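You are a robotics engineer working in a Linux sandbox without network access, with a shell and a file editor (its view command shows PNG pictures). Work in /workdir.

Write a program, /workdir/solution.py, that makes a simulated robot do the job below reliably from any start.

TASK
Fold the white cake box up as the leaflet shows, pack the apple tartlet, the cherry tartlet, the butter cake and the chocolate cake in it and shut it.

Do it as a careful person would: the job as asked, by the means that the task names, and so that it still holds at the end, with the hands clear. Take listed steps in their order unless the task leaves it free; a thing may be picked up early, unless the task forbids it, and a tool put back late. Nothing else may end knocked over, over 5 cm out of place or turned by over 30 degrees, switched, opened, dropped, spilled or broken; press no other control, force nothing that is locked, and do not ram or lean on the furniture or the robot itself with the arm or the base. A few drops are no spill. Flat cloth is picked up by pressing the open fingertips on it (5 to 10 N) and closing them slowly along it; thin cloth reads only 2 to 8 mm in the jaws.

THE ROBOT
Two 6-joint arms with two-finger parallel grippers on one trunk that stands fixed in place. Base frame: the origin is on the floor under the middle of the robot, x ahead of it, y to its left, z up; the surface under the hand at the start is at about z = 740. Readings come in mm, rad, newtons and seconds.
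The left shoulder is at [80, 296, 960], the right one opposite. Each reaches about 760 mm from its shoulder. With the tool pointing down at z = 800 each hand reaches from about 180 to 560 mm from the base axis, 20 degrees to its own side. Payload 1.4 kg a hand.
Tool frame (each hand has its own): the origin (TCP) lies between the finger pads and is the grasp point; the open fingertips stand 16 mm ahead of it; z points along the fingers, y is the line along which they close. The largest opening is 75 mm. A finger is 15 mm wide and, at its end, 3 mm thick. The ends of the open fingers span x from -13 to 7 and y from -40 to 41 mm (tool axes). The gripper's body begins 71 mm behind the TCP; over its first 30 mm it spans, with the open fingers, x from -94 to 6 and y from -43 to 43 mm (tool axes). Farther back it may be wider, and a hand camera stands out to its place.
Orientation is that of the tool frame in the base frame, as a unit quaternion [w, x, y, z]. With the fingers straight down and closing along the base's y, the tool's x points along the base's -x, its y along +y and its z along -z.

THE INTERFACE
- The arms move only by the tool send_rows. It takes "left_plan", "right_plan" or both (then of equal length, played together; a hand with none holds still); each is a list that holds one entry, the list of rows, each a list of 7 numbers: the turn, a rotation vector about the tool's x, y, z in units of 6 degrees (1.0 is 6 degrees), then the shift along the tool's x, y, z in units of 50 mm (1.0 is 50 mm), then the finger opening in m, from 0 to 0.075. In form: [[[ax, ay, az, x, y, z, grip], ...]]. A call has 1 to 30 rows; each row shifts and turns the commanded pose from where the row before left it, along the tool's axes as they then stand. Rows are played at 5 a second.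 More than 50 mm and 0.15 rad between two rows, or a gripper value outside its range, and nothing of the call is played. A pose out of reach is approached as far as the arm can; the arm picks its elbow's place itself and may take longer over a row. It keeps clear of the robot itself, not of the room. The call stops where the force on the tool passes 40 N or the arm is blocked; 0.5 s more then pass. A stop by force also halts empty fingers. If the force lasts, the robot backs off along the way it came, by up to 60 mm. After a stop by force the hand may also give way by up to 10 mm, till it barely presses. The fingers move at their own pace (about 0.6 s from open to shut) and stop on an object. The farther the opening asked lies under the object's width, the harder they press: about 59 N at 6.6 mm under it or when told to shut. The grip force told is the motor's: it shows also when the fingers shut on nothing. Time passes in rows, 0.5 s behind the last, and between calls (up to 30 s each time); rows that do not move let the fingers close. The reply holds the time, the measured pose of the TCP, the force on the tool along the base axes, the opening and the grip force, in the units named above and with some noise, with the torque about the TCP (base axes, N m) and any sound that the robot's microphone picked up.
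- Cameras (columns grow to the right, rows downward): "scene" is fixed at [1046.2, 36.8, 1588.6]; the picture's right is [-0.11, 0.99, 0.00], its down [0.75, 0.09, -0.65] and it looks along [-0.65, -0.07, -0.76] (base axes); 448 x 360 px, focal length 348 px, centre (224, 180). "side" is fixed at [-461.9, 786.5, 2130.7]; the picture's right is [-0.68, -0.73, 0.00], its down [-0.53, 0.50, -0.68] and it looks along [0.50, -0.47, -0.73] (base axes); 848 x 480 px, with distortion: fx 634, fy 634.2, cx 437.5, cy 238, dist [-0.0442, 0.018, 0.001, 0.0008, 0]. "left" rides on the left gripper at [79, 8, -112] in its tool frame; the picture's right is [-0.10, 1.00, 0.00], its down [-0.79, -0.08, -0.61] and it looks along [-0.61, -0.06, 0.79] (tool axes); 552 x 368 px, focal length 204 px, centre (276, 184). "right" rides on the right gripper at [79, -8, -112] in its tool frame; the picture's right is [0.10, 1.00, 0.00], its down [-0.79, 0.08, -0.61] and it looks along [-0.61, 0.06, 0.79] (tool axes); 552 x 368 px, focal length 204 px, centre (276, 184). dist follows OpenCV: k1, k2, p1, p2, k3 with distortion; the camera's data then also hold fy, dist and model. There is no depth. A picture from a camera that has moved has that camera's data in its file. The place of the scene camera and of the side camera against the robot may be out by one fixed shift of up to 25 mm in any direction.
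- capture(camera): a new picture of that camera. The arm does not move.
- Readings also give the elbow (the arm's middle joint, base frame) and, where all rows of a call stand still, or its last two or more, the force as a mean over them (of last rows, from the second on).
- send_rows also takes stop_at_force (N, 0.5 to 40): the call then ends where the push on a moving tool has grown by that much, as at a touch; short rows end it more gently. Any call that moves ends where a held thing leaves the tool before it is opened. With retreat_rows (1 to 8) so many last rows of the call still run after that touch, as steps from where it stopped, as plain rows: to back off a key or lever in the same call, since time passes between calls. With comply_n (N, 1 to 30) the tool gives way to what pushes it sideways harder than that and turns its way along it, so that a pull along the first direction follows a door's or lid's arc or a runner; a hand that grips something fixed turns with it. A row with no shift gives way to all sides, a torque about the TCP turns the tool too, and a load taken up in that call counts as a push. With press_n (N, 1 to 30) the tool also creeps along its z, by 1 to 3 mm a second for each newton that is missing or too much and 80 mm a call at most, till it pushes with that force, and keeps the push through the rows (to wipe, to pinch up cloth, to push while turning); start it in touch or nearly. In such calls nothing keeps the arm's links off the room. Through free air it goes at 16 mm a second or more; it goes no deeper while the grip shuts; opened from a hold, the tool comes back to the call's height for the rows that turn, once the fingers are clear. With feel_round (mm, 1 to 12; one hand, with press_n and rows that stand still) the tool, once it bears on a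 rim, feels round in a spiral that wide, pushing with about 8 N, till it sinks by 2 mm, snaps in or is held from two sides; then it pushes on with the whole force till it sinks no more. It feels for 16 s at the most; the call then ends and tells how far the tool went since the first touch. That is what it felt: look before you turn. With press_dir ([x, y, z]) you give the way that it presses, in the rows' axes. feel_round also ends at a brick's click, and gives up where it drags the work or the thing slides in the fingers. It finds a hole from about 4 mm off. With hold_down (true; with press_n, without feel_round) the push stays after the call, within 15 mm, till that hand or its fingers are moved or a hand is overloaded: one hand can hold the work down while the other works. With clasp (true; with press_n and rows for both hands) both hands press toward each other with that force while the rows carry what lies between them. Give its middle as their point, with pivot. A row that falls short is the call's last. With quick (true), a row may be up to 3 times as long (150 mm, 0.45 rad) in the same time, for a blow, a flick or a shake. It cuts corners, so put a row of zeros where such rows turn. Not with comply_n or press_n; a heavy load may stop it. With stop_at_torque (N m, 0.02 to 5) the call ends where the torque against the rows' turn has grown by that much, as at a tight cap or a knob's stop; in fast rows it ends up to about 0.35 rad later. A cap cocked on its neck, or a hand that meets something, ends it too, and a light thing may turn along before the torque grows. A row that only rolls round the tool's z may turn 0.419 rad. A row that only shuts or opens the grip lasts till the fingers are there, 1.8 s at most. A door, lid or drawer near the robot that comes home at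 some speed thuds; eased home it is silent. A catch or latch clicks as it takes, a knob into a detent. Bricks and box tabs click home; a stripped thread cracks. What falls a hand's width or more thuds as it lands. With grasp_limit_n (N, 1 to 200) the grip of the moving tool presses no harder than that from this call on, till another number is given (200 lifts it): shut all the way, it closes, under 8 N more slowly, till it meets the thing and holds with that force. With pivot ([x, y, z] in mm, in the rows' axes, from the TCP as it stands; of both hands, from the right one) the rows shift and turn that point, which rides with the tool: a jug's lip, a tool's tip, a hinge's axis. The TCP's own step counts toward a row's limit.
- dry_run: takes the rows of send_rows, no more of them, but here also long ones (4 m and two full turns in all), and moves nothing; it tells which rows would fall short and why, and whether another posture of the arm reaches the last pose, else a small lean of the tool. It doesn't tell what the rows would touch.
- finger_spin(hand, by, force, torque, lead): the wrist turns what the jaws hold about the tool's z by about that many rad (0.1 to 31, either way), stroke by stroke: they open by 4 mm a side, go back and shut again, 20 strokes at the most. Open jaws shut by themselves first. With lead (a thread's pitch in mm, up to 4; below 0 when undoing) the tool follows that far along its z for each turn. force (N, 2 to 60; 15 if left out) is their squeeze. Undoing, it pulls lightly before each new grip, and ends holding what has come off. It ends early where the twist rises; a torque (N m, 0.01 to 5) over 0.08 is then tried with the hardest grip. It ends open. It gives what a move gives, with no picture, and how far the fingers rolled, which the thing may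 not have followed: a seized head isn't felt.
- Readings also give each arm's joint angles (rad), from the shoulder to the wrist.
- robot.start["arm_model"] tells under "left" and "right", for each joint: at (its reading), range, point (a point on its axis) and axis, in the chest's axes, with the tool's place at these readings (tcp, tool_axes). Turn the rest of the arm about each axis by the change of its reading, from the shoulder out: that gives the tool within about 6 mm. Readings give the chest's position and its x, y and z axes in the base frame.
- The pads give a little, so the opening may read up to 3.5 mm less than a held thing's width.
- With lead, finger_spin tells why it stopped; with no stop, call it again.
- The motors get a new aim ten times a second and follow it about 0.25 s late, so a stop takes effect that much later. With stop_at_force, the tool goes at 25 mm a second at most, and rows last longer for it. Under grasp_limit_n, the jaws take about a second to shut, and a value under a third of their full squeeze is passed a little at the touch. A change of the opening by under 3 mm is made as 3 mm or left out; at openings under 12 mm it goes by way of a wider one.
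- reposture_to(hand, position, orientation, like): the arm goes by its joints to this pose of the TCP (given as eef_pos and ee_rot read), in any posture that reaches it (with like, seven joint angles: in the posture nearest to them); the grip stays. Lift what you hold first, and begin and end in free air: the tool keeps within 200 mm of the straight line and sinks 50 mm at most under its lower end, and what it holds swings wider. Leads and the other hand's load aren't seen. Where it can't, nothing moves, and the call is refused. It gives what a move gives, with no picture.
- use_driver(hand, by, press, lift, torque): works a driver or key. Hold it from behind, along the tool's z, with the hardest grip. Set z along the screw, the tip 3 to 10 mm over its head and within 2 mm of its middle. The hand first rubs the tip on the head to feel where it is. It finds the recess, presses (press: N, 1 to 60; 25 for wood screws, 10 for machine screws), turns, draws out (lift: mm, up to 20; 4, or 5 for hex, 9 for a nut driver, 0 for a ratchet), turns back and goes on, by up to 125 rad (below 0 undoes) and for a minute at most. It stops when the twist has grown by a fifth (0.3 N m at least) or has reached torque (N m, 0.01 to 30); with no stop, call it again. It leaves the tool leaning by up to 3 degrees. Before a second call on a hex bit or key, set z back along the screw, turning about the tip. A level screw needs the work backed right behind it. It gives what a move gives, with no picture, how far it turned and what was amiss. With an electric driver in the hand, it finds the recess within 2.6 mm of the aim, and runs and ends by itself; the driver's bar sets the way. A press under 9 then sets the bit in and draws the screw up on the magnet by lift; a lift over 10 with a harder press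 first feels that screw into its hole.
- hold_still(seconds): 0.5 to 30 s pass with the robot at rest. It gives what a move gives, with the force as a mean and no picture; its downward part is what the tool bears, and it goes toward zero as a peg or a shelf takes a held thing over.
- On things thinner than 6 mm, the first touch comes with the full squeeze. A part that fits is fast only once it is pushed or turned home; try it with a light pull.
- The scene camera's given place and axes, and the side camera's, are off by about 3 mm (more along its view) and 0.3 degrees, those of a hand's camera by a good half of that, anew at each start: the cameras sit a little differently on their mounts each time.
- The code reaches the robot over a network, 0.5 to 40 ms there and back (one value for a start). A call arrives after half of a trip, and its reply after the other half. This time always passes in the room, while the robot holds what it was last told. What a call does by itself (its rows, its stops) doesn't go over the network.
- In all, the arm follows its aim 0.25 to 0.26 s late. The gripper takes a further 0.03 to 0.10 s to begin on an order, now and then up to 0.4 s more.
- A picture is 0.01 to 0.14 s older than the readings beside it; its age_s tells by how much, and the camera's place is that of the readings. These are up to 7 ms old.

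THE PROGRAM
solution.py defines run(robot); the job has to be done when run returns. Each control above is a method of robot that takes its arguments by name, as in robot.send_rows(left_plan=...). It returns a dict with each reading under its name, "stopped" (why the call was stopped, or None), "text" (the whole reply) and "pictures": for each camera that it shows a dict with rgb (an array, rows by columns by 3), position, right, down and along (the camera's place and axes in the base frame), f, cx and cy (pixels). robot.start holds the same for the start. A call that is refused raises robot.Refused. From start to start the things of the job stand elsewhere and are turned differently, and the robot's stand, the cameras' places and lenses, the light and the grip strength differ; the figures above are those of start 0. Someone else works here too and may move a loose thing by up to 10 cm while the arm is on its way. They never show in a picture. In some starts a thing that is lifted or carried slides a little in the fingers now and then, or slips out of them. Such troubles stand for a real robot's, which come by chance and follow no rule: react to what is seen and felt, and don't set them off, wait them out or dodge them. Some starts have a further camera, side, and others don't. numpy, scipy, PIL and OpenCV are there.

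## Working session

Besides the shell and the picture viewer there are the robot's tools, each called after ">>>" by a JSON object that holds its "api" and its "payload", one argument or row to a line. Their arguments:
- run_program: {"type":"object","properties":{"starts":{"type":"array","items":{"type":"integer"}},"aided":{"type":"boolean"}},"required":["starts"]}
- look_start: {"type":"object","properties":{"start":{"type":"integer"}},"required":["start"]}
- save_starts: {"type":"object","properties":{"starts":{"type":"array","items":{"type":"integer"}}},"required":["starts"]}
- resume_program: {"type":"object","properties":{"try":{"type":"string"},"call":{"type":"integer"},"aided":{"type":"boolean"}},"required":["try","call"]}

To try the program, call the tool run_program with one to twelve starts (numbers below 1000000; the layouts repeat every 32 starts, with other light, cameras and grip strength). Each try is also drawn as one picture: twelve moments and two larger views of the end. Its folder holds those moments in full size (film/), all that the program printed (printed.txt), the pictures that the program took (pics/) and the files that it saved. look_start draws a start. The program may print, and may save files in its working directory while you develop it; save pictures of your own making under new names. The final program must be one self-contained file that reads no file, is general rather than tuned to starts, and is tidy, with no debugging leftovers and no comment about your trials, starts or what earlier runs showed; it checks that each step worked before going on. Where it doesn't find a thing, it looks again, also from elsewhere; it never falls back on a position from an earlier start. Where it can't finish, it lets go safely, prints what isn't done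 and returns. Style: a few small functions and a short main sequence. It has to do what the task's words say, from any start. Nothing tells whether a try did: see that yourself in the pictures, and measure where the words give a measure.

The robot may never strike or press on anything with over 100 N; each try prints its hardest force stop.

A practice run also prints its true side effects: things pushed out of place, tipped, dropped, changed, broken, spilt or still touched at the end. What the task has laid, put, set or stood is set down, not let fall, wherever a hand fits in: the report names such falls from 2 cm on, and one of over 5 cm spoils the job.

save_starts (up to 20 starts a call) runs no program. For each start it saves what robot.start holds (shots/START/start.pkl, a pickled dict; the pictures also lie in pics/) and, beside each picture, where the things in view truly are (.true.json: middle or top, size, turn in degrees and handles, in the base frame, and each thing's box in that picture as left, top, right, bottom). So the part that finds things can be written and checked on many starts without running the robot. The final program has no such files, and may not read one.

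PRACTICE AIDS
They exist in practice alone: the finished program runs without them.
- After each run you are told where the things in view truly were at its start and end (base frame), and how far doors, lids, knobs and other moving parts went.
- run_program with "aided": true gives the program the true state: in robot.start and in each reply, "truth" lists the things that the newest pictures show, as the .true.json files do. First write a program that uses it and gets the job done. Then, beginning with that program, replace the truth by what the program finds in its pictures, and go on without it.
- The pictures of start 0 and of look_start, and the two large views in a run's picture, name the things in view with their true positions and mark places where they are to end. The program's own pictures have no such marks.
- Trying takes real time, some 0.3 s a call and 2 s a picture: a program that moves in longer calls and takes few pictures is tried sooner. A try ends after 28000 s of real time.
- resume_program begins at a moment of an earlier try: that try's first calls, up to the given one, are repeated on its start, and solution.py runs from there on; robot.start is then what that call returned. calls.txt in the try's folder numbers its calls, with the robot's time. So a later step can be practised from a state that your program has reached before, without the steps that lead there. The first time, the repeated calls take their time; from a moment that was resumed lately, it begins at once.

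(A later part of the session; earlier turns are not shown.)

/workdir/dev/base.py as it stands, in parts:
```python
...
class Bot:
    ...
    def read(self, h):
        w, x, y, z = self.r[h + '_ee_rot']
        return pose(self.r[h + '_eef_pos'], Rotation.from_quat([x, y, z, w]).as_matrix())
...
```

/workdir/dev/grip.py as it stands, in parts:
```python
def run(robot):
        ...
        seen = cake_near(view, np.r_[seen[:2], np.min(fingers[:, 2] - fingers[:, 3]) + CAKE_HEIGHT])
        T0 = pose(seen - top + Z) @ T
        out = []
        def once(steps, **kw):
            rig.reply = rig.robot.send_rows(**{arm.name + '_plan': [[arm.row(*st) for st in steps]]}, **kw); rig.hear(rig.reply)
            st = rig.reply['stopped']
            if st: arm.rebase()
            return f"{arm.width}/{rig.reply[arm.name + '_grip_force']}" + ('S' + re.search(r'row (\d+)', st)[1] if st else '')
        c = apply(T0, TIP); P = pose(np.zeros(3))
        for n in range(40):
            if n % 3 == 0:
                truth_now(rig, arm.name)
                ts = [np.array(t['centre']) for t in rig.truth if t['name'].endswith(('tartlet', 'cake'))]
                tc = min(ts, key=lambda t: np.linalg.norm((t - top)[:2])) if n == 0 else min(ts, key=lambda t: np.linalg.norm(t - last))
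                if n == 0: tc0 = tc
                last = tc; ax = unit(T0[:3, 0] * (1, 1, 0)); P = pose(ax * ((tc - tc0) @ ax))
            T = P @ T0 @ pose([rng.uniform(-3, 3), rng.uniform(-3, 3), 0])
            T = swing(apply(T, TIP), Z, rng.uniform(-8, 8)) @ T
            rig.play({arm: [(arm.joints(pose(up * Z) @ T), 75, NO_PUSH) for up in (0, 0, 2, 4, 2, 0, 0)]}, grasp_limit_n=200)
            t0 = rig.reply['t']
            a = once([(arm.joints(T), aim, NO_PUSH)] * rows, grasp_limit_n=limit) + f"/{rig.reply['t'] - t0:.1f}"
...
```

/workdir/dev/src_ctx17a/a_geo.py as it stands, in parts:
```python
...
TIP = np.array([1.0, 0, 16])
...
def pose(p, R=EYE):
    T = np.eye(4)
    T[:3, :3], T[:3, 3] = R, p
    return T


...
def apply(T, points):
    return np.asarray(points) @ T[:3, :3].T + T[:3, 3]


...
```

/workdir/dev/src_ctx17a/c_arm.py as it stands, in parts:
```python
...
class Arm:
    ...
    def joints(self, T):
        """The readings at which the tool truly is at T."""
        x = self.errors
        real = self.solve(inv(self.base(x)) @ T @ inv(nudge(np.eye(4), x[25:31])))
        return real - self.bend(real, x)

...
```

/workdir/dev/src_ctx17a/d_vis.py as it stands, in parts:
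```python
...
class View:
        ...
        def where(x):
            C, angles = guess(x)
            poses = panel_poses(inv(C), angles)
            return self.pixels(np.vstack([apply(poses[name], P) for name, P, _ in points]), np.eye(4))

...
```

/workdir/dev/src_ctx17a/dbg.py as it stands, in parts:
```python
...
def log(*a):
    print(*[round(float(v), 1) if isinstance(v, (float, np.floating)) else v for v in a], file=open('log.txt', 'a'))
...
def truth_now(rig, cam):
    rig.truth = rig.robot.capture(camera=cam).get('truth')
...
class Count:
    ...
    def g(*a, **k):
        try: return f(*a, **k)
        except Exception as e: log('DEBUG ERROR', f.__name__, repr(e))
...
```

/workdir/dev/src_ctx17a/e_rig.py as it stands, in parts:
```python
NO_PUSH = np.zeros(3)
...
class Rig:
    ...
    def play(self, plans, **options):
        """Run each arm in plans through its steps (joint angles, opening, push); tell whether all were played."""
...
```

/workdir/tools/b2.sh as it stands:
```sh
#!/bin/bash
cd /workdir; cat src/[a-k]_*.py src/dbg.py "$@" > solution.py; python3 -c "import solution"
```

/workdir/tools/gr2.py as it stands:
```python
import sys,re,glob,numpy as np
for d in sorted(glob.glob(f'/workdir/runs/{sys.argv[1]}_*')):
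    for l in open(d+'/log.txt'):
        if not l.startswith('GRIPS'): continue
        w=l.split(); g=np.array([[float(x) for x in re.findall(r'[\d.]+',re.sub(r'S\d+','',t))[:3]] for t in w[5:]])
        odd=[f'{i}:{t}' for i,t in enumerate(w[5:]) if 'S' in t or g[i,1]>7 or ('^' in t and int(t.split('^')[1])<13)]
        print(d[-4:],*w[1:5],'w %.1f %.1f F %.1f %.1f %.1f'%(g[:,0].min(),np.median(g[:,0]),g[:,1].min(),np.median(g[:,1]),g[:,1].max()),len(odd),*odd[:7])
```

>>> {"api": "run_program", "payload": {
  "starts": [1153,1290,1127,1190,629,1447],
  "aided": true
}}

```text
start 1153: the program ran to its end; ended at 1230 s after 703 calls; force stops 0; side effects: apple tartlet broken; butter cake broken; picture: runs/070_start1153/film.png
truly, at the start (base frame, mm): white cake box middle [429.0, -17.0, 741.0], turned -68.0 degrees; apple tartlet middle [360.0, 259.0, 757.0], turned 4.0 degrees; white cake box inside top [431.0, -17.0, 743.0], turned -68.0 degrees; cherry tartlet middle [354.0, 345.0, 757.0], turned 44.0 degrees; butter cake middle [531.0, -291.0, 757.0], turned -100.0 degrees; chocolate cake middle [531.0, -377.0, 757.0], turned -60.0 degrees; white cake box right front ear middle [377.0, -157.0, 741.0], turned to -0.0 degrees (shut 90.0, open 0.0); white cake box wall top middle [313.0, -64.0, 741.0], turned to -0.0 degrees (shut 90.0, open 0.0); white cake box inner wall middle [289.0, -73.0, 741.0], turned to 0.0 degrees (shut 90.0, open 0.0); white cake box front wall middle [338.0, -54.0, 741.0], turned to -0.0 degrees (shut 90.0, open 0.0); white cake box right side middle [470.0, -120.0, 741.0], turned to 0.0 degrees (shut 90.0, open 0.0); white cake box left front ear middle [295.0, 48.0, 741.0], turned to -0.0 degrees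 (shut 90.0, open 0.0); white cake box left side middle [388.0, 85.0, 741.0], turned to 0.0 degrees (shut 90.0, open 0.0); white cake box right back ear middle [560.0, -84.0, 741.0], turned to 0.0 degrees (shut 90.0, open 0.0); tartlet board middle [357.0, 302.0, 744.0], turned 4.0 degrees; cake board middle [531.0, -334.0, 744.0], turned -180.0 degrees
truly, at the end (base frame, mm): white cake box middle [429.0, -17.0, 741.0], turned -68.0 degrees; apple tartlet middle [341.0, 264.0, 757.0], turned -1.0 degrees; white cake box inside top [431.0, -17.0, 743.0], turned -68.0 degrees; cherry tartlet middle [331.0, 324.0, 757.0], turned 45.0 degrees; butter cake middle [527.0, -286.0, 757.0], turned -103.0 degrees; chocolate cake middle [530.0, -374.0, 757.0], turned -67.0 degrees; tartlet board middle [356.0, 302.0, 744.0], turned 4.0 degrees; white cake box right front ear middle [377.0, -157.0, 741.0], turned to -0.0 degrees (shut 90.0, open 0.0); cake board middle [531.0, -334.0, 744.0], turned -180.0 degrees; white cake box inner wall middle [289.0, -73.0, 741.0], turned to 0.0 degrees (shut 90.0, open 0.0); white cake box wall top middle [313.0, -64.0, 741.0], turned to -0.0 degrees (shut 90.0, open 0.0); white cake box right side middle [470.0, -120.0, 741.0], turned to 0.0 degrees (shut 90.0, open 0.0); white cake box left side middle [388.0, 85.0, 741.0], turned to 0.0 degrees (shut 90.0, open 0.0); white cake box front wall middle [338.0, -54.0, 741.0], turned to -0.0 degrees (shut 90.0, open 0.0); white cake box left back ear middle [478.0, 121.0, 741.0], turned to 0.0 degrees (shut 90.0, open 0.0); white cake box left front ear middle [295.0, 48.0, 741.0], turned to -0.0 degrees (shut 90.0, open 0.0)
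truly, parts that move: white cake box right front ear turns from 90 (shut) to 0 (open) degrees: -0 at the start, -0 to -0 on the way, -0 at the end; white cake box wall top turns from 90 (shut) to 0 (open) degrees: -0 at the start, -0 to -0 on the way, -0 at the end; white cake box inner wall turns from 90 (shut) to 0 (open) degrees: 0 at the start, 0 to 0 on the way, 0 at the end; white cake box front wall turns from 90 (shut) to 0 (open) degrees: -0 at the start, -0 to -0 on the way, -0 at the end; white cake box right side turns from 90 (shut) to 0 (open) degrees: 0 at the start, 0 to 0 on the way, 0 at the end; white cake box left front ear turns from 90 (shut) to 0 (open) degrees: -0 at the start, -0 to -0 on the way, -0 at the end; white cake box left side turns from 90 (shut) to 0 (open) degrees: 0 at the start, 0 to 0 on the way, 0 at the end; white cake box right back ear turns from 90 (shut) to 0 (open) degrees: 0 at the start, 0 to 0 on the way, 0 at the end

start 1290: the program ran to its end; ended at 1441 s after 923 calls; force stops 0; side effects: chocolate cake broken; picture: runs/070_start1290/film.png
truly, at the start (base frame, mm): white cake box middle [391.0, 61.0, 741.0], turned -112.0 degrees; apple tartlet middle [317.0, 340.0, 757.0], turned -79.0 degrees; white cake box inside top [392.0, 60.0, 743.0], turned -112.0 degrees; cherry tartlet middle [401.0, 357.0, 757.0], turned -39.0 degrees; butter cake middle [327.0, -239.0, 757.0], turned -57.0 degrees; chocolate cake middle [385.0, -303.0, 757.0], turned -17.0 degrees; white cake box right side middle [349.0, -41.0, 741.0], turned to 0.0 degrees (shut 90.0, open 0.0); white cake box right front ear middle [257.0, -3.0, 741.0], turned to -0.0 degrees (shut 90.0, open 0.0); white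 cake box right back ear middle [439.0, -78.0, 741.0], turned to 0.0 degrees (shut 90.0, open 0.0); white cake box left front ear middle [340.0, 201.0, 741.0], turned to -0.0 degrees (shut 90.0, open 0.0); white cake box wall top middle [276.0, 108.0, 741.0], turned to -0.0 degrees (shut 90.0, open 0.0); white cake box inner wall middle [251.0, 118.0, 741.0], turned to 0.0 degrees (shut 90.0, open 0.0); white cake box front wall middle [300.0, 98.0, 741.0], turned to -0.0 degrees (shut 90.0, open 0.0); cake board middle [356.0, -271.0, 744.0], turned -137.0 degrees; white cake box back wall middle [481.0, 24.0, 741.0], turned to -0.0 degrees (shut 90.0, open 0.0); white cake box right lid wing middle [532.0, -105.0, 741.0], turned to 0.0 degrees (shut 90.0, open 0.0)
truly, at the end (base frame, mm): white cake box middle [391.0, 61.0, 741.0], turned -112.0 degrees; apple tartlet middle [268.0, 334.0, 755.0], turned -79.0 degrees; white cake box inside top [392.0, 60.0, 743.0], turned -112.0 degrees; cherry tartlet middle [344.0, 350.0, 757.0], turned -43.0 degrees; butter cake middle [305.0, -228.0, 757.0], turned -46.0 degrees; chocolate cake middle [332.0, -303.0, 757.0], turned 7.0 degrees; tartlet board middle [358.0, 348.0, 744.0], turned -79.0 degrees; cake board middle [355.0, -266.0, 744.0], turned -138.0 degrees; white cake box left front ear middle [340.0, 201.0, 741.0], turned to -0.0 degrees (shut 90.0, open 0.0); white cake box inner wall middle [251.0, 118.0, 741.0], turned to 0.0 degrees (shut 90.0, open 0.0); white cake box left side middle [433.0, 163.0, 741.0], turned to 0.0 degrees (shut 90.0, open 0.0); white cake box wall top middle [276.0, 108.0, 741.0], turned to -0.0 degrees (shut 90.0, open 0.0); white cake box front wall middle [300.0, 98.0,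 741.0], turned to -0.0 degrees (shut 90.0, open 0.0); white cake box right back ear middle [439.0, -78.0, 741.0], turned to 0.0 degrees (shut 90.0, open 0.0); white cake box right side middle [349.0, -41.0, 741.0], turned to 0.0 degrees (shut 90.0, open 0.0); leaflet middle [697.0, -362.0, 873.0], turned -100.0 degrees
truly, parts that move: white cake box right side turns from 90 (shut) to 0 (open) degrees: 0 at the start, 0 to 0 on the way, 0 at the end; white cake box right front ear turns from 90 (shut) to 0 (open) degrees: -0 at the start, -0 to -0 on the way, -0 at the end; white cake box right back ear turns from 90 (shut) to 0 (open) degrees: 0 at the start, 0 to 0 on the way, 0 at the end; white cake box left front ear turns from 90 (shut) to 0 (open) degrees: -0 at the start, -0 to -0 on the way, -0 at the end; white cake box wall top turns from 90 (shut) to 0 (open) degrees: -0 at the start, -0 to -0 on the way, -0 at the end; white cake box inner wall turns from 90 (shut) to 0 (open) degrees: 0 at the start, 0 to 0 on the way, 0 at the end; white cake box front wall turns from 90 (shut) to 0 (open) degrees: -0 at the start, -0 to -0 on the way, -0 at the end; white cake box back wall turns from 90 (shut) to 0 (open) degrees: -0 at the start, -0 to -0 on the way, -0 at the end

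start 1127: the program ran to its end; ended at 1255 s after 750 calls; force stops 0; side effects: chocolate cake broken; picture: runs/070_start1127/film.png
truly, at the start (base frame, mm): white cake box middle [457.0, -94.0, 741.0], turned -99.0 degrees; apple tartlet middle [342.0, 184.0, 757.0], turned -53.0 degrees; white cake box inside top [458.0, -94.0, 743.0], turned -99.0 degrees; cherry tartlet middle [410.0, 236.0, 757.0], turned -13.0 degrees; butter cake middle [451.0, -289.0, 757.0], turned -174.0 degrees; chocolate cake middle [368.0, -312.0, 757.0], turned -134.0 degrees; white cake box left front ear middle [376.0, 31.0, 741.0], turned to -0.0 degrees (shut 90.0, open 0.0); white cake box inner wall middle [307.0, -69.0, 741.0], turned to 0.0 degrees (shut 90.0, open 0.0); white cake box wall top middle [334.0, -73.0, 741.0], turned to -0.0 degrees (shut 90.0, open 0.0); white cake box front wall middle [360.0, -78.0, 741.0], turned to -0.0 degrees (shut 90.0, open 0.0); white cake box right front ear middle [340.0, -186.0, 741.0], turned to -0.0 degrees (shut 90.0, open 0.0); cake board middle [410.0, -300.0, 744.0], turned 106.0 degrees; white cake box right side middle [439.0, -202.0, 741.0], turned to 0.0 degrees (shut 90.0, open 0.0); tartlet board middle [376.0, 210.0, 744.0], turned -53.0 degrees; white cake box left side middle [475.0, 15.0, 741.0], turned to 0.0 degrees (shut 90.0, open 0.0); white cake box right back ear middle [534.0, -218.0, 741.0], turned to 0.0 degrees (shut 90.0, open 0.0)
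truly, at the end (base frame, mm): white cake box middle [457.0, -94.0, 741.0], turned -99.0 degrees; apple tartlet middle [335.0, 181.0, 757.0], turned -57.0 degrees; white cake box inside top [458.0, -94.0, 743.0], turned -99.0 degrees; cherry tartlet middle [372.0, 244.0, 757.0], turned 3.0 degrees; butter cake middle [406.0, -294.0, 757.0], turned -170.0 degrees; chocolate cake middle [351.0, -317.0, 757.0], turned -127.0 degrees; cake board middle [409.0, -300.0, 744.0], turned 106.0 degrees; tartlet board middle [375.0, 206.0, 744.0], turned -53.0 degrees; white cake box right front ear middle [340.0, -186.0, 741.0], turned to -0.0 degrees (shut 90.0, open 0.0); white cake box right side middle [439.0, -202.0, 741.0], turned to 0.0 degrees (shut 90.0, open 0.0); white cake box right back ear middle [534.0, -218.0, 741.0], turned to 0.0 degrees (shut 90.0, open 0.0); white cake box wall top middle [334.0, -73.0, 741.0], turned to -0.0 degrees (shut 90.0, open 0.0); white cake box inner wall middle [307.0, -69.0, 741.0], turned to 0.0 degrees (shut 90.0, open 0.0); white cake box front wall middle [360.0, -78.0, 741.0], turned to -0.0 degrees (shut 90.0, open 0.0); white cake box left front ear middle [376.0, 31.0, 741.0], turned to -0.0 degrees (shut 90.0, open 0.0)
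truly, parts that move: white cake box left front ear turns from 90 (shut) to 0 (open) degrees: -0 at the start, -0 to -0 on the way, -0 at the end; white cake box inner wall turns from 90 (shut) to 0 (open) degrees: 0 at the start, 0 to 0 on the way, 0 at the end; white cake box wall top turns from 90 (shut) to 0 (open) degrees: -0 at the start, -0 to -0 on the way, -0 at the end; white cake box front wall turns from 90 (shut) to 0 (open) degrees: -0 at the start, -0 to -0 on the way, -0 at the end; white cake box right front ear turns from 90 (shut) to 0 (open) degrees: -0 at the start, -0 to -0 on the way, -0 at the end; white cake box right side turns from 90 (shut) to 0 (open) degrees: 0 at the start, 0 to 0 on the way, 0 at the end; white cake box left side turns from 90 (shut) to 0 (open) degrees: 0 at the start, 0 to 0 on the way, 0 at the end; white cake box right back ear turns from 90 (shut) to 0 (open) degrees: 0 at the start, 0 to 0 on the way, 0 at the end

start 1190: the program ran to its end; ended at 1370 s after 838 calls; force stops 0; side effects: tartlet board was pushed out of place; picture: runs/070_start1190/film.png
truly, at the start (base frame, mm): white cake box middle [405.0, -21.0, 741.0], turned -102.0 degrees; apple tartlet middle [394.0, 322.0, 757.0], turned -24.0 degrees; white cake box inside top [407.0, -21.0, 743.0], turned -102.0 degrees; cherry tartlet middle [429.0, 401.0, 757.0], turned 16.0 degrees; butter cake middle [332.0, -402.0, 757.0], turned 2.0 degrees; chocolate cake middle [416.0, -385.0, 757.0], turned 42.0 degrees; white cake box right side middle [381.0, -129.0, 741.0], turned to 0.0 degrees (shut 90.0, open 0.0); white cake box right front ear middle [284.0, -107.0, 741.0], turned to -0.0 degrees (shut 90.0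, open 0.0); white cake box right back ear middle [476.0, -149.0, 741.0], turned to 0.0 degrees (shut 90.0, open 0.0); white cake box inner wall middle [258.0, 12.0, 741.0], turned to 0.0 degrees (shut 90.0, open 0.0); white cake box left front ear middle [331.0, 108.0, 741.0], turned to -0.0 degrees (shut 90.0, open 0.0); white cake box wall top middle [283.0, 6.0, 741.0], turned to -0.0 degrees (shut 90.0, open 0.0); white cake box front wall middle [310.0, 0.0, 741.0], turned to -0.0 degrees (shut 90.0, open 0.0); white cake box back wall middle [501.0, -42.0, 741.0], turned to -0.0 degrees (shut 90.0, open 0.0); white cake box left side middle [429.0, 87.0, 741.0], turned to 0.0 degrees (shut 90.0, open 0.0); white cake box right lid wing middle [572.0, -160.0, 741.0], turned to 0.0 degrees (shut 90.0, open 0.0)
truly, at the end (base frame, mm): white cake box middle [405.0, -21.0, 741.0], turned -102.0 degrees; apple tartlet middle [398.0, 268.0, 757.0], turned -33.0 degrees; white cake box inside top [407.0, -21.0, 743.0], turned -102.0 degrees; cherry tartlet middle [376.0, 374.0, 749.0], turned 6.0 degrees; butter cake middle [321.0, -399.0, 757.0], turned 3.0 degrees; chocolate cake middle [369.0, -367.0, 757.0], turned 27.0 degrees; cake board middle [374.0, -386.0, 744.0], turned -80.0 degrees; tartlet board middle [439.0, 313.0, 744.0], turned -25.0 degrees; white cake box right front ear middle [284.0, -107.0, 741.0], turned to -0.0 degrees (shut 90.0, open 0.0); white cake box left front ear middle [331.0, 108.0, 741.0], turned to -0.0 degrees (shut 90.0, open 0.0); white cake box right side middle [381.0, -129.0, 741.0], turned to 0.0 degrees (shut 90.0, open 0.0); white cake box right back ear middle [476.0, -149.0, 741.0], turned to 0.0 degrees (shut 90.0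, open 0.0); white cake box left side middle [429.0, 87.0, 741.0], turned to 0.0 degrees (shut 90.0, open 0.0); white cake box inner wall middle [258.0, 12.0, 741.0], turned to 0.0 degrees (shut 90.0, open 0.0); white cake box right lid wing middle [572.0, -160.0, 741.0], turned to 0.0 degrees (shut 90.0, open 0.0); white cake box wall top middle [283.0, 6.0, 741.0], turned to -0.0 degrees (shut 90.0, open 0.0)
truly, parts that move: white cake box right side turns from 90 (shut) to 0 (open) degrees: 0 at the start, 0 to 0 on the way, 0 at the end; white cake box right front ear turns from 90 (shut) to 0 (open) degrees: -0 at the start, -0 to -0 on the way, -0 at the end; white cake box right back ear turns from 90 (shut) to 0 (open) degrees: 0 at the start, 0 to 0 on the way, 0 at the end; white cake box inner wall turns from 90 (shut) to 0 (open) degrees: 0 at the start, 0 to 0 on the way, 0 at the end; white cake box left front ear turns from 90 (shut) to 0 (open) degrees: -0 at the start, -0 to -0 on the way, -0 at the end; white cake box wall top turns from 90 (shut) to 0 (open) degrees: -0 at the start, -0 to -0 on the way, -0 at the end; white cake box front wall turns from 90 (shut) to 0 (open) degrees: -0 at the start, -0 to -0 on the way, -0 at the end; white cake box back wall turns from 90 (shut) to 0 (open) degrees: -0 at the start, -0 to -0 on the way, -0 at the end

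start 629: the program ran to its end; ended at 1309 s after 784 calls; force stops 0; side effects: chocolate cake broken; tartlet board was pushed out of place; picture: runs/070_start629/film.png
truly, at the start (base frame, mm): white cake box middle [520.0, 147.0, 741.0], turned 79.0 degrees; apple tartlet middle [630.0, 418.0, 757.0], turned 76.0 degrees; white cake box inside top [518.0, 147.0, 743.0], turned 79.0 degrees; cherry tartlet middle [547.0, 439.0, 757.0], turned 116.0 degrees; butter cake middle [438.0, -338.0, 757.0], turned 60.0 degrees; chocolate cake middle [468.0, -258.0, 757.0], turned 100.0 degrees; white cake box left back ear middle [403.0, 58.0, 741.0], turned to 0.0 degrees (shut 90.0, open 0.0); white cake box lid middle [333.0, 184.0, 741.0], turned to 0.0 degrees (shut 90.0, open 0.0); white cake box lid flap middle [247.0, 201.0, 741.0], turned to -0.0 degrees (shut 90.0, open 0.0); white cake box left lid wing middle [311.0, 87.0, 741.0], turned to 0.0 degrees (shut 90.0, open 0.0); white cake box back wall middle [424.0, 166.0, 741.0], turned to -0.0 degrees (shut 90.0, open 0.0); white cake box right lid wing middle [350.0, 282.0, 741.0], turned to 0.0 degrees (shut 90.0, open 0.0); white cake box left side middle [498.0, 39.0, 741.0], turned to 0.0 degrees (shut 90.0, open 0.0); white cake box right back ear middle [446.0, 274.0, 741.0], turned to 0.0 degrees (shut 90.0, open 0.0); cake board middle [453.0, -298.0, 744.0], turned -20.0 degrees; white cake box left front ear middle [596.0, 19.0, 741.0], turned to -0.0 degrees (shut 90.0, open 0.0)
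truly, at the end (base frame, mm): white cake box middle [520.0, 147.0, 741.0], turned 79.0 degrees; apple tartlet middle [594.0, 453.0, 757.0], turned 56.0 degrees; white cake box inside top [518.0, 147.0, 743.0], turned 79.0 degrees; cherry tartlet middle [500.0, 436.0, 749.0], turned 128.0 degrees; butter cake middle [431.0, -343.0, 757.0], turned 65.0 degrees; chocolate cake middle [471.0, -255.0, 757.0], turned 100.0 degrees; white cake box right lid wing middle [350.0, 282.0, 741.0], turned to 0.0 degrees (shut 90.0, open 0.0); white cake box lid flap middle [247.0, 201.0, 741.0], turned to -0.0 degrees (shut 90.0, open 0.0); cake board middle [451.0, -294.0, 744.0], turned -20.0 degrees; white cake box right back ear middle [446.0, 274.0, 741.0], turned to 0.0 degrees (shut 90.0, open 0.0); white cake box lid middle [333.0, 184.0, 741.0], turned to 0.0 degrees (shut 90.0, open 0.0); white cake box back wall middle [424.0, 166.0, 741.0], turned to -0.0 degrees (shut 90.0, open 0.0); tartlet board middle [565.0, 484.0, 744.0], turned 64.0 degrees; white cake box right side middle [541.0, 255.0, 741.0], turned to 0.0 degrees (shut 90.0, open 0.0); white cake box left lid wing middle [311.0, 87.0, 741.0], turned to 0.0 degrees (shut 90.0, open 0.0); white cake box left back ear middle [403.0, 58.0, 741.0], turned to 0.0 degrees (shut 90.0, open 0.0)
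truly, parts that move: white cake box left back ear turns from 90 (shut) to 0 (open) degrees: 0 at the start, 0 to 0 on the way, 0 at the end; white cake box lid turns from 90 (shut) to 0 (open) degrees: 0 at the start, 0 to 0 on the way, 0 at the end; white cake box lid flap turns from 90 (shut) to 0 (open) degrees: -0 at the start, -0 to -0 on the way, -0 at the end; white cake box left lid wing turns from 90 (shut) to 0 (open) degrees: 0 at the start, 0 to 0 on the way, 0 at the end; white cake box back wall turns from 90 (shut) to 0 (open) degrees: -0 at the start, -0 to -0 on the way, -0 at the end; white cake box right lid wing turns from 90 (shut) to 0 (open) degrees: 0 at the start, 0 to 0 on the way, 0 at the end; white cake box left side turns from 90 (shut) to 0 (open) degrees: 0 at the start, 0 to 0 on the way, 0 at the end; white cake box right back ear turns from 90 (shut) to 0 (open) degrees: 0 at the start, 0 to 0 on the way, 0 at the end

start 1447: the program ran to its end; ended at 1276 s after 768 calls; force stops 0; side effects: apple tartlet broken; cherry tartlet broken; picture: runs/070_start1447/film.png
truly, at the start (base frame, mm): white cake box middle [457.0, -94.0, 741.0], turned -99.0 degrees; apple tartlet middle [342.0, 184.0, 757.0], turned -53.0 degrees; white cake box inside top [458.0, -94.0, 743.0], turned -99.0 degrees; cherry tartlet middle [410.0, 236.0, 757.0], turned -13.0 degrees; butter cake middle [451.0, -289.0, 757.0], turned -174.0 degrees; chocolate cake middle [368.0, -312.0, 757.0], turned -134.0 degrees; white cake box right front ear middle [340.0, -186.0, 741.0], turned to -0.0 degrees (shut 90.0, open 0.0); white cake box right side middle [439.0, -202.0, 741.0], turned to 0.0 degrees (shut 90.0, open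 0.0); white cake box front wall middle [360.0, -78.0, 741.0], turned to -0.0 degrees (shut 90.0, open 0.0); white cake box wall top middle [334.0, -73.0, 741.0], turned to -0.0 degrees (shut 90.0, open 0.0); white cake box inner wall middle [307.0, -69.0, 741.0], turned to 0.0 degrees (shut 90.0, open 0.0); cake board middle [410.0, -300.0, 744.0], turned 106.0 degrees; white cake box left front ear middle [376.0, 31.0, 741.0], turned to -0.0 degrees (shut 90.0, open 0.0); white cake box right back ear middle [534.0, -218.0, 741.0], turned to 0.0 degrees (shut 90.0, open 0.0); white cake box back wall middle [553.0, -110.0, 741.0], turned to -0.0 degrees (shut 90.0, open 0.0); white cake box left side middle [475.0, 15.0, 741.0], turned to 0.0 degrees (shut 90.0, open 0.0)
truly, at the end (base frame, mm): white cake box middle [457.0, -94.0, 741.0], turned -99.0 degrees; apple tartlet middle [336.0, 181.0, 757.0], turned -50.0 degrees; white cake box inside top [458.0, -94.0, 743.0], turned -99.0 degrees; cherry tartlet middle [370.0, 246.0, 757.0], turned -18.0 degrees; butter cake middle [429.0, -293.0, 757.0], turned -170.0 degrees; chocolate cake middle [346.0, -314.0, 757.0], turned -127.0 degrees; cake board middle [407.0, -300.0, 744.0], turned 106.0 degrees; tartlet board middle [375.0, 209.0, 744.0], turned -53.0 degrees; white cake box right front ear middle [340.0, -186.0, 741.0], turned to -0.0 degrees (shut 90.0, open 0.0); white cake box right side middle [439.0, -202.0, 741.0], turned to 0.0 degrees (shut 90.0, open 0.0); white cake box right back ear middle [534.0, -218.0, 741.0], turned to 0.0 degrees (shut 90.0, open 0.0); white cake box wall top middle [334.0, -73.0, 741.0], turned to -0.0 degrees (shut 90.0, open 0.0); white cake box inner wall middle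 [307.0, -69.0, 741.0], turned to 0.0 degrees (shut 90.0, open 0.0); white cake box front wall middle [360.0, -78.0, 741.0], turned to -0.0 degrees (shut 90.0, open 0.0); white cake box left front ear middle [376.0, 31.0, 741.0], turned to -0.0 degrees (shut 90.0, open 0.0)
truly, parts that move: white cake box right front ear turns from 90 (shut) to 0 (open) degrees: -0 at the start, -0 to -0 on the way, -0 at the end; white cake box right side turns from 90 (shut) to 0 (open) degrees: 0 at the start, 0 to 0 on the way, 0 at the end; white cake box front wall turns from 90 (shut) to 0 (open) degrees: -0 at the start, -0 to -0 on the way, -0 at the end; white cake box wall top turns from 90 (shut) to 0 (open) degrees: -0 at the start, -0 to -0 on the way, -0 at the end; white cake box inner wall turns from 90 (shut) to 0 (open) degrees: 0 at the start, 0 to 0 on the way, 0 at the end; white cake box left front ear turns from 90 (shut) to 0 (open) degrees: -0 at the start, -0 to -0 on the way, -0 at the end; white cake box right back ear turns from 90 (shut) to 0 (open) degrees: 0 at the start, 0 to 0 on the way, 0 at the end; white cake box back wall turns from 90 (shut) to 0 (open) degrees: -0 at the start, -0 to -0 on the way, -0 at the end
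```

```bash
cd /workdir; python3 tools/gr2.py 070 | cut -c1-300; for d in runs/070*; do grep TRUTH $d/log.txt | tail -1 | cut -c1-600; done | head -2
```

```text
1127 L4a44 0 left 0 w 38.9 42.2 F 0.1 4.2 9.1 35 3:38.9/6.4S6/3.5 4:44.0/3.0S4/2.9 5:45.1/0.5S4/3.3 6:44.0/0.1S4/3.0 7:42.2/4.6S3/3.4 8:42.2/4.7S4/2.8 9:42.2/4.7S4/3.0
1127 L3a45 1 left 0 w 39.6 45.1 F 0.0 4.3 8.7 26 0:45.1/4.3S6/3.0 2:45.1/4.6/3.1>45.1/4.4S4^21 4:45.1/4.9S6/3.2 6:45.1/3.9S6/3.0 7:45.1/4.6S6/3.0 8:45.1/4.8S6/3.0 9:45.1/4.0S5/3.0
1127 L25a44 2 right 0 w 43.3 44.0 F 2.1 3.0 3.6 23 0:43.7/2.6S4/2.9 1:43.7/3.4S5/3.0 2:43.7/3.5S6/2.9 3:43.3/3.1S5/2.9 5:46.2/2.3/3.5>44.8/0.0S4^0 7:44.0/2.9S6/3.0 9:44.0/3.0S5/3.1
1127 L4a45 3 right 0 w 43.7 45.1 F 0.0 0.9 3.0 29 0:44.8/2.3S4/2.9 1:43.7/2.8S4/2.8 2:44.4/2.9S5/2.7 3:44.8/2.8S5/2.8 4:43.7/2.9S4/2.8 5:43.7/3.0S4/2.7 6:44.4/2.7S4/2.7
1153 L4a44 0 left 0 w 38.2 44.1 F 0.0 2.8 6.9 27 7:44.1/4.2S6/3.5 12:44.3/0.1S6/3.5 13:43.6/0.2S4/3.1 14:41.8/3.5S6/3.0 16:43.6/0.1S5/3.0 17:41.8/3.2S6/3.0 18:41.6/3.0S5/3.0
1153 L3a45 1 left 0 w 43.9 45.2 F 1.6 3.1 4.5 31 0:44.8/3.2S5/3.1 2:45.0/3.0S6/2.9 3:44.8/3.5S6/3.2 4:44.1/2.9S6/3.1 5:45.2/3.4S6/3.2 6:47.5/1.6/3.6>44.1/4.1S4^18 7:45.2/3.3S5/3.1
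1153 L25a44 2 right 28 w 40.0 44.1 F 0.0 2.0 5.6 29 4:43.2/4.9S6/3.4 5:44.6/1.9S6/3.4 7:44.5/1.7S6/3.3 8:43.2/2.8S4/2.9 9:44.1/2.4S6/3.3 10:41.9/3.8S5/3.0 12:43.2/2.8S4/2.9
1153 L4a45 3 right 0 w 43.7 44.6 F 2.5 3.5 4.8 40 0:44.5/3.4S5/2.8 1:44.5/3.7S5/2.8 2:44.8/2.5S4/3.0 3:44.6/2.8S5/3.0 4:44.5/3.7S4/2.9 5:43.9/4.5S5/3.0 6:44.8/3.3S5/3.1
1190 L4a45 0 left 0 w 44.1 45.2 F 3.0 3.7 4.5 26 6:44.8/3.6S5/3.1 7:44.5/4.5S6/3.0 9:45.2/4.0S5/3.0 10:45.2/3.6S6/3.2 11:44.8/3.4S6/3.0 12:44.5/4.3S6/3.0 13:44.1/3.7S6/2.9
1190 L4a44 1 left 0 w 44.5 45.2 F 2.4 3.8 4.9 3 35:45.2/3.6/3.3>45.2/3.1^11 36:45.2/3.8/3.3>45.2/4.1^11 37:45.2/3.4/3.6>45.2/4.2^12
1190 L3a45 2 right 0 w 43.7 44.5 F 2.7 3.6 4.6 39 0:44.8/3.4S5/2.9 1:44.8/3.3S5/2.8 2:44.1/4.5S5/3.0 3:44.8/3.0S5/3.0 4:44.8/3.0S5/2.9 5:43.7/4.2S4/2.8 6:44.8/3.6S5/2.7
1190 L25a44 3 right 0 w 42.9 44.5 F 0.0 2.7 5.5 16 3:42.9/5.5S6/3.4 4:44.1/0.2S6/3.3 8:42.9/4.5S6/3.4 9:44.1/0.0S6/3.5 10:44.1/2.3S6/3.2 11:44.5/2.2S6/3.3 12:43.3/2.9S5/2.9
1290 L4a45 0 left 0 w 43.0 45.4 F 2.6 3.8 8.1 10 2:43.9/4.5S6/3.5 3:44.5/4.7S6/3.0 9:44.9/4.1S6/3.2 11:44.5/4.0S6/3.1 12:44.9/3.6S5/2.9 13:43.0/8.1S6/3.5 22:45.1/3.2S6/3.1
1290 L4a44 1 left 0 w 44.1 45.4 F 2.9 3.8 4.5 2 22:44.7/4.1S6/3.5 30:44.1/4.2S6/3.4
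1290 L3a45 2 right 0 w 41.4 45.1 F 0.9 3.2 6.6 22 0:44.9/3.7S6/3.3 1:44.9/3.4S6/3.0 2:44.9/3.8S6/3.2 3:44.1/3.9S4/2.9 4:45.1/3.8S6/3.2 5:44.9/4.0S6/2.9 6:44.9/3.2S6/3.2
1290 L25a44 3 right 0 w 41.8 44.3 F 1.1 3.1 4.6 17 7:43.7/4.2S5/3.0 9:44.1/4.6S6/3.3 15:44.1/4.2S6/3.6 19:43.9/1.1S6/3.4 20:42.0/3.1S5/3.1 22:42.0/3.9S5/3.0 24:42.0/3.6S4/2.7
1447 L25a44 0 left 0 w 38.1 44.0 F 0.0 2.1 12.5 32 0:44.2/5.0S6/3.6 1:43.7/5.6/3.8>43.7/5.4S1^0 4:44.2/4.5/3.5>44.2/4.8S1^0 5:44.2/4.8S6/3.6 6:44.0/5.1S6/3.7 10:44.2/5.2S6/3.7 11:43.7/0.2S6/3.6
1447 L4a45 1 left 0 w 42.3 45.1 F 0.2 3.4 5.4 21 0:45.1/4.2S6/3.2 4:45.1/4.0S6/3.1 5:45.1/3.8S6/3.0 11:45.1/3.6S5/3.1 13:44.8/3.4S4/2.9 14:44.2/4.6S5/2.9 15:45.1/4.1S6/2.9
1447 L4a44 2 right 0 w 41.4 42.8 F 1.1 2.4 4.5 27 0:43.4/1.4S4/3.0 2:42.0/4.5S4/2.7 4:41.7/2.6S4/2.8 5:44.2/1.6S3/2.9 6:41.7/3.7S5/2.9 8:42.8/2.4S4/2.8 9:41.7/3.7S4/2.9
1447 L3a45 3 right 0 w 43.4 44.8 F 0.1 2.6 4.3 25 0:44.8/2.7S5/3.0 1:44.0/4.0S6/3.0 2:44.0/2.6S4/2.9 3:44.0/3.0S5/2.9 4:43.7/3.5S5/2.9 5:44.5/3.1S5/2.9 6:44.8/2.8S5/2.7
t629 L4a45 0 left 28 w 42.3 45.0 F 0.0 3.5 4.5 34 0:45.3/3.6/3.5>45.3/4.0^12 1:45.3/3.9/3.2>45.3/3.9^11 2:45.3/3.1/3.6>45.3/3.0^10 6:45.0/4.0S6/3.1 7:44.4/3.5S6/3.1 9:45.1/3.4S6/3.2 10:45.0/3.5S6/3.1
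t629 L4a44 1 left 10 w 43.6 45.1 F 2.8 3.6 4.4 5 1:45.2/3.5/3.4>45.2/3.1^12 32:43.6/3.2S4/2.9 34:44.1/4.1S6/3.3 36:45.3/3.2/3.5>45.2/3.4^9 38:45.3/4.3/3.6>45.3/3.5^12
t629 L3a45 2 right 0 w 43.6 44.5 F 0.3 3.8 5.2 38 0:44.8/3.6S5/2.7 2:44.9/3.9S5/3.1 3:44.9/3.3S5/3.0 4:43.9/4.6S4/2.9 5:43.9/3.8S4/2.9 7:43.8/3.8S5/2.9 8:43.8/3.7S5/2.9
t629 L25a44 3 right 0 w 37.9 44.0 F 0.1 3.5 17.7 27 4:42.1/6.5S6/3.4 6:43.9/4.7S6/3.2 8:43.9/4.3S6/3.2 10:43.7/4.1S5/3.0 11:43.8/4.1S5/2.9 12:44.2/0.3S6/4.2 14:37.9/17.7S5/3.1
TRUTH [{'name': 'apple tartlet', 'centre': [335.0, 181.0, 757.0], 'size': [52.0, 52.0, 18.0], 'yaw': -57.0, 'tilt': 0, 'foot_top_z': [748.0, 766.0]}, {'name': 'cherry tartlet', 'centre': [372.0, 244.0, 757.0], 'size': [52.0, 52.0, 18.0], 'yaw': 3.0, 'tilt': 0, 'foot_top_z': [748.0, 766.0]}, {'name': 'butter cake', 'centre': [406.0, -294.0, 757.0], 'size': [50.0, 50.0, 19.0], 'yaw': -170.0, 'tilt': 0, 'foot_top_z': [748.0, 767.0]}, {'name': 'chocolate cake', 'centre': [351.0, -317.0, 757.0], 'size': [50.0, 50.0, 19.0], 'yaw': -127.0, 'tilt': 0, 'foot_top_z': [748.0, 767.0]}]
TRUTH [{'name': 'apple tartlet', 'centre': [341.0, 264.0, 757.0], 'size': [52.0, 52.0, 18.0], 'yaw': -1.0, 'tilt': 0, 'foot_top_z': [748.0, 766.0]}, {'name': 'cherry tartlet', 'centre': [331.0, 324.0, 757.0], 'size': [52.0, 52.0, 18.0], 'yaw': 45.0, 'tilt': 0, 'foot_top_z': [748.0, 766.0]}, {'name': 'butter cake', 'centre': [527.0, -286.0, 757.0], 'size': [50.0, 50.0, 19.0], 'yaw': -103.0, 'tilt': 0, 'foot_top_z': [748.0, 767.0]}, {'name': 'chocolate cake', 'centre': [530.0, -374.0, 757.0], 'size': [50.0, 50.0, 19.0], 'yaw': -67.0, 'tilt': 0, 'foot_top_z': [748.0, 767.0]}]
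```

```bash
cd /workdir; for d in runs/067* runs/068*; do grep -h GRIPS $d/log.txt | cut -c1-170 | sed "s/^GRIPS/${d: -4}/"; done | head -40; grep -h "GRIPS L4a44 0" runs/070_start1127/log.txt | cut -c1-400
```

```text
1153 B 0 left 0 45.4/2.9/4.7>45.4/2.5 45.4/3.7/4.8>45.4/3.5 45.4/3.3/4.5>45.2/3.5 45.2/3.6/4.8>45.4/3.5 45.4/3.2/4.5>45.4/2.8 45.2/3.8/4.5>45.2/2.6 45.4/3.0/4.6>45.4/2.9
1153 C 1 left 0 44.8/3.2/4.6>44.8/3.1 44.3/3.8/4.7>44.3/3.6 44.8/3.1/4.7>44.8/3.3 44.3/3.2/4.8>44.3/3.8 44.8/3.4/4.7>44.8/2.7 44.3/3.5/4.8>44.3/3.4 44.8/2.9/4.5>44.8/3.3
1153 D 2 right 28 43.9/4.5/4.8>43.9/4.1 43.9/4.1/5.1>43.9/3.8 44.8/3.6/4.6>44.8/3.1 44.6/3.2/4.7>44.8/3.0 48.2/1.9/4.8>41.2/8.6 44.8/3.4/4.6>44.8/3.3 43.9/4.2/4.7>43.9/4
1153 A 3 right 0 44.8/3.3/3.0>44.8/3.3 43.9/3.6/3.1>43.9/4.4 42.7/6.1/4.5>42.7/5.8 43.7/4.2/3.1>43.7/4.5 43.7/4.4/3.7>43.7/4.3 42.1/6.3/3.8>42.1/6.7 44.8/3.1/3.2>44.8/2.
1224 B 0 left 0 45.1/4.3/4.5>45.1/4.1 45.1/3.8/4.5>45.1/4.0 45.1/4.3/4.7>45.1/4.2 45.1/4.7/4.7>45.1/4.5 45.1/4.8/4.5>45.1/4.2 45.1/4.5/4.8>45.1/4.7 45.1/4.4/4.5>45.1/4.1
1224 C 1 left 0 45.6/5.2/4.5>45.6/4.8 45.6/3.7/4.5>45.6/3.6 45.4/4.1/4.5>45.4/4.1 45.4/4.5/4.5>45.4/4.8 45.4/4.3/4.5>45.4/4.6 45.1/4.6/4.7>45.1/4.2 45.1/4.5/4.9>45.1/4.1
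1224 D 2 right 28 44.0/3.7/4.8>44.0/3.2 44.0/3.4/4.7>44.0/3.3 44.0/3.2/4.7>44.0/4.2 44.6/2.7/4.7>44.6/2.5 43.5/3.5/4.7>43.5/3.5 43.7/3.5/4.8>43.7/4.4 43.7/3.5/4.7>43.7/3
1224 A 3 right 0 44.8/2.6/2.9>44.8/3.1 44.6/2.6/3.3>44.6/3.0 42.7/4.7/3.1>42.7/4.4 43.5/3.3/3.1>43.5/3.5 43.5/3.8/3.2>43.5/3.6 43.5/3.0/3.3>43.5/3.6 43.5/3.6/3.1>43.5/3.
1290 B 0 left 0 45.6/4.1/4.5>45.6/4.0 46.2/3.1/4.5>46.2/2.9 45.6/4.0/4.5>45.4/3.4 45.4/3.7/4.5>45.4/4.4 45.8/4.9/4.5>45.8/3.8 46.4/2.9/4.5>46.4/3.0 45.6/3.7/4.5>45.6/2.9
1290 C 1 left 0 46.8/3.0/4.9>46.8/3.0 46.6/2.9/4.5>46.6/2.7 46.4/2.9/4.5>46.4/2.8 45.4/3.5/4.5>45.4/3.3 46.6/2.2/4.9>46.6/2.8 46.6/2.7/4.5>46.6/4.1 45.1/4.4/4.8>45.1/3.0
1290 D 2 right 0 44.9/4.0/4.7>44.9/4.0 44.9/4.5/4.7>44.9/4.0 44.7/3.6/4.7>44.9/3.2 44.7/3.6/4.5>44.7/3.9 44.7/3.6/4.5>44.7/3.3 43.3/5.4/4.7>43.3/5.8 44.9/3.7/4.6>44.9/3.
1290 A 3 right 0 45.1/4.1/3.3>45.1/3.2 44.9/2.8/2.9>44.9/3.3 44.9/3.8/2.9>44.9/3.6 44.1/3.6/3.1>44.1/4.3 45.1/3.9/3.3>44.9/3.6 44.9/3.7/3.3>44.9/3.3 44.1/4.2/3.1>44.1/3.
1356 D 0 left 0 44.9/3.8/4.5>44.9/4.0 45.2/3.6/4.5>45.2/3.5 45.2/4.6/4.6>45.2/4.3 44.9/4.0/4.5>44.9/3.6 43.3/6.2/4.5>43.3/6.5 44.9/3.9/4.7>44.9/3.7 44.1/4.2/4.7>44.1/4.5
1356 A 1 left 0 46.4/3.0/3.0>46.4/3.0 46.4/2.8/2.9>46.4/2.6 45.2/3.9/2.9>45.2/3.7 44.5/5.9/3.4>44.5/5.1 44.5/6.3/3.4>44.5/5.6 45.2/3.8/2.9>45.2/3.7 44.9/5.2/3.4>44.5/4.6
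1356 B 2 right 0 44.1/3.6/4.7>44.1/4.9 44.9/3.6/4.5>44.9/3.2 42.5/5.9/4.5>42.5/5.4 43.7/4.7/4.8>43.7/4.2 45.6/2.2/4.9>45.2/2.3 42.9/4.9/4.9>42.9/5.1 42.5/5.5/4.5>42.5/5.
1356 C 3 right 0 44.1/5.2/4.7>44.1/4.4 44.9/3.6/4.5>44.9/3.5 44.9/3.7/4.5>44.9/3.6 44.1/4.8/4.8>44.1/3.7 44.9/3.3/4.7>44.9/3.1 44.1/3.8/4.7>44.1/4.2 44.9/3.6/4.5>44.9/3.
1153 L3 0 left 0 44.5/3.9/4.4>44.3/3.6 44.6/4.5/4.0>44.6/4.6 46.3/2.0/3.8>46.3/1.9 44.3/5.0/4.0>44.3/4.6 44.6/4.6/3.8>44.6/4.2 46.3/2.7/3.8>46.3/3.3 44.5/3.9/3.9>44.5/3.
1153 L2 1 left 0 46.4/2.4/3.7>46.4/1.9 44.1/4.2/3.9>44.3/4.5 45.2/3.3/3.7>45.2/3.1 47.5/2.0/3.7>47.5/2.3 45.2/3.6/3.5>45.2/3.1 43.9/4.1/3.6>43.9/4.2 46.4/1.9/3.7>46.4/2.
1153 L1 2 right 28 48.2/1.1/3.7>44.1/4.2 48.2/0.4/3.9>48.2/0.9 43.7/4.2/3.9>43.7/4.3 48.1/0.6/3.9>48.1/0.7 48.2/1.5/4.0>48.2/0.9 44.8/3.3/4.0>44.8/3.0 48.1/1.4/3.7>48.1/
1153 L4 3 right 0 45.2/3.3/3.8>45.2/2.6 44.8/3.5/4.0>44.8/3.3 44.5/4.1/4.0>44.5/4.3 43.0/5.0/4.2>43.0/5.0 43.7/4.4/4.2>43.7/4.5 44.8/3.7/3.9>44.8/3.6 43.9/4.1/3.7>43.9/4
1224 L4 0 left 0 45.6/3.9/3.7>45.6/4.0 45.1/4.0/3.7>45.1/4.0 45.1/4.5/3.9>45.1/4.0 45.1/4.2/3.9>45.1/4.3 45.4/4.2/3.7>45.4/4.3 45.1/4.3/3.7>45.1/4.3 45.4/5.0/3.8>45.4/4.
1224 L3 1 left 0 48.6/1.7/3.9>48.6/1.8 46.2/3.3/3.7>46.2/2.6 44.6/5.7/3.9>44.6/6.2 44.3/6.4/4.4>44.3/5.8 45.4/4.7/3.9>45.4/4.3 44.6/5.2/3.9>44.6/5.2 45.1/4.3/3.9>45.1/3.
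1224 L2 2 right 28 44.6/2.7/3.9>44.6/2.2 44.3/2.8/3.7>44.3/3.1 44.3/3.7/4.0>44.3/3.0 44.8/2.7/3.9>44.8/3.1 44.6/3.1/3.7>44.6/3.0 47.0/1.5/3.7>47.0/1.1 47.5/1.5/3.7>47.5/
1224 L1 3 right 0 48.3/0.8/3.9>48.3/1.2 47.2/0.9/4.2>47.2/1.2 48.3/0.2/3.9>44.0/2.5 47.2/1.5/3.7>47.2/1.4 48.3/1.5/3.9>48.3/0.6 43.5/3.4/3.7>43.5/3.4 43.5/3.5/4.3>43.5/3
1290 L1 0 left 0 48.3/1.4/3.9>48.3/1.4 48.5/1.7/3.9>48.3/1.6 47.7/2.8/3.7>47.7/2.2 49.8/0.2/3.7>50.0/2.5 47.5/2.1/3.7>47.5/2.4 45.6/3.7/3.9>45.6/4.0 47.2/2.6/3.7>47.2/2.
1290 L4 1 left 0 44.5/4.8/3.7>44.5/4.2 43.9/4.9/4.3>43.9/4.8 46.6/3.0/3.7>46.6/1.9 44.5/4.3/3.9>44.5/4.3 43.3/6.7/4.4>43.3/6.8 45.6/4.0/3.7>45.6/4.0 46.4/2.5/3.7>46.2/2.
1290 L3 2 right 0 43.5/5.1/3.9>43.5/5.5 45.1/3.3/3.9>45.1/3.1 44.7/3.3/3.9>44.7/2.9 43.3/5.1/3.9>43.3/5.0 44.9/3.6/4.0>44.9/4.1 40.7/3.9S8/3.8 44.5/1.7/4.1>44.5/1.8 42.0
1290 L2 3 right 0 44.9/2.6/3.7>44.9/3.6 43.9/4.7/3.9>43.9/4.7 47.5/1.5/3.9>47.5/1.7 44.1/4.4/3.9>44.1/4.9 44.7/3.4/3.9>44.7/3.2 47.5/1.9/3.9>47.2/2.0 44.1/4.7/3.8>44.1/4
1356 L4 0 left 0 45.2/4.2/3.7>45.2/3.4 44.9/3.9/3.7>44.9/3.2 45.2/3.5/3.7>45.2/4.0 45.2/3.5/3.7>45.2/3.9 45.2/4.0/3.7>45.2/3.4 44.9/4.3/3.8>44.9/3.6 44.9/4.0/3.7>44.9/4.
1356 L3 1 left 0 45.2/3.9/4.0>45.2/3.5 45.2/3.3/3.8>45.2/4.0 44.9/3.5/3.7>44.9/3.7 44.5/5.4/4.0>44.5/5.2 46.4/2.5/4.1>46.4/2.2 46.4/2.6/3.7>46.4/2.3 44.1/4.3/4.0>44.1/4.
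1356 L2 2 right 0 44.9/3.4/4.0>44.9/3.6 47.2/2.0/3.8>47.2/2.0 44.9/3.3/3.7>44.9/3.3 47.2/2.1/3.7>47.2/1.9 44.9/4.0/3.8>44.9/4.1 47.2/2.3/4.0>47.2/1.7 44.9/3.0/3.9>44.9/3
1356 L1 3 right 0 46.4/2.4/3.9>46.4/2.7 48.4/1.1/3.9>48.4/1.0 48.4/0.7/4.0>48.4/1.2 48.4/1.3/4.0>48.4/0.9 48.4/1.2/3.7>48.4/0.9 48.4/1.0/3.9>48.4/0.9 48.4/0.9/3.7>48.4/1
GRIPS L4a44 0 left 0 45.5/4.0/3.3>45.5/5.1^19 45.1/4.3/3.5>45.1/3.8^20 45.1/4.0/3.5>45.1/4.3^21 38.9/6.4S6/3.5 44.0/3.0S4/2.9 45.1/0.5S4/3.3 44.0/0.1S4/3.0 42.2/4.6S3/3.4 42.2/4.7S4/2.8 42.2/4.7S4/3.0 41.8/4.5S5/3.0 42.2/5.1S5/3.0 42.2/4.9S4/2.9 42.2/4.9S4/3.1 42.2/4.3S4/2.9 41.8/4.0S4/2.9 42.2/3.9S4/2.8 44.4/0.2S4/3.0 42.2/3.8S4/2.9 43.7/1.3S5/3.1 42.2/4.9S5/2.9 41.4/5.6S5/3.1 44.0/1.7/3.7>44.0/2
```

```bash
cd /workdir; python3 - <<'E'
s=open('dev/grip.py').read()
a=s.index("        c = apply(T0, TIP)"); b=s.index("        truth_now(rig, arm.name)\n        log('GRIPS'")
s=s[:a]+'''        def where(near):
            truth_now(rig, arm.name)
            return min((np.array(t['centre']) for t in rig.truth if t['name'].endswith(('tartlet', 'cake'))), key=lambda t: np.linalg.norm((t - near)[:2]))
        c0 = c = where(top)
        for n in range(55):
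            if n % 4 == 0: c = where(c)
            Th = T0 @ pose([rng.uniform(-2, 2), rng.uniform(-3, 3), 0])
            T = pose((c - c0) * (1, 1, 0)) @ Th
            q = arm.joints(T)
            rig.play({arm: [(arm.joints(pose(up * Z) @ T), 75, NO_PUSH) for up in (0, 0, 2, 4, 2, 0, 0)]}, grasp_limit_n=200)
            t0 = rig.reply['t']
            if name == 'steps':
                a = once([(q, aim + 3.2 * k, NO_PUSH) for k in (5, 4, 3, 2, 1, 0, 0)])
            elif name == 'single':
                once([(q, aim + 7, NO_PUSH)] * 2)
                a = once([(q, aim, NO_PUSH)])
            elif name == 'three':
                once([(q, aim + 7, NO_PUSH)] * 2)
                once([(q, aim + 3.3, NO_PUSH)])
                a = once([(q, aim, NO_PUSH)])
            else:
                a = once([(q, aim, NO_PUSH)] * rows, grasp_limit_n=limit)
            a += f"/{rig.reply['t'] - t0:.1f}"
            a += '>' + once([(q, aim, NO_PUSH)] * 2)
            a += '>' + once([(arm.joints(pose(up * Z) @ T), aim, NO_PUSH) for up in (4, 10, 18, 22)])
            up = where(c)[2] - 757
            a += '^%d' % up
            if up > 8 and n % 4 == 3: T, c = Th, c0
            once([(arm.joints(pose(up * Z) @ T), aim, NO_PUSH) for up in (16, 10, 4, 1, -1)])
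            out.append(a)
            once([(arm.aim, 75, NO_PUSH)] * 2, grasp_limit_n=200)
'''+s[b:]
import re
s=re.sub(r"methods = .*","methods = [('steps', 6, 45, 200), ('single', 6, 45, 200), ('three', 6, 45, 200), ('L2', 8, 42, 2)]",s)
open('dev/grip.py','w').write(s)
E
cat > tools/gr3.py <<'E'
import sys,re,glob,numpy as np
for d in sorted(glob.glob(f'/workdir/runs/{sys.argv[1]}_*')):
    for l in open(d+'/log.txt'):
        if not l.startswith('GRIPS'): continue
        w=l.split(); g=np.array([[float(x) for x in re.findall(r'-?[\d.]+',re.sub(r'S\d+','',t))] for t in w[5:]])
        st=[sum('S' in t.split('>')[k] for t in w[5:]) for k in range(3)]
        odd=[f'{i}:{t}' for i,t in enumerate(w[5:]) if g[i,[1,4,6]].max()>7.5 or g[i,7]<8 or g[i,[0,3,5]].min()<42]
        print(d[-4:],*w[1:5],'w0 %.1f %.1f w %.1f %.1f %.1f F %.1f %.1f %.1f'%(g[:,0].min(),np.median(g[:,0]),g[:,5].min(),np.median(g[:,5]),g[:,5].max(),g[:,6].min(),np.median(g[:,6]),g[:,6].max()),st,'nolift',(g[:,7]<8).sum(),*odd[:3])
E
tools/b2.sh dev/grip.py
```

```text
(no output)
```

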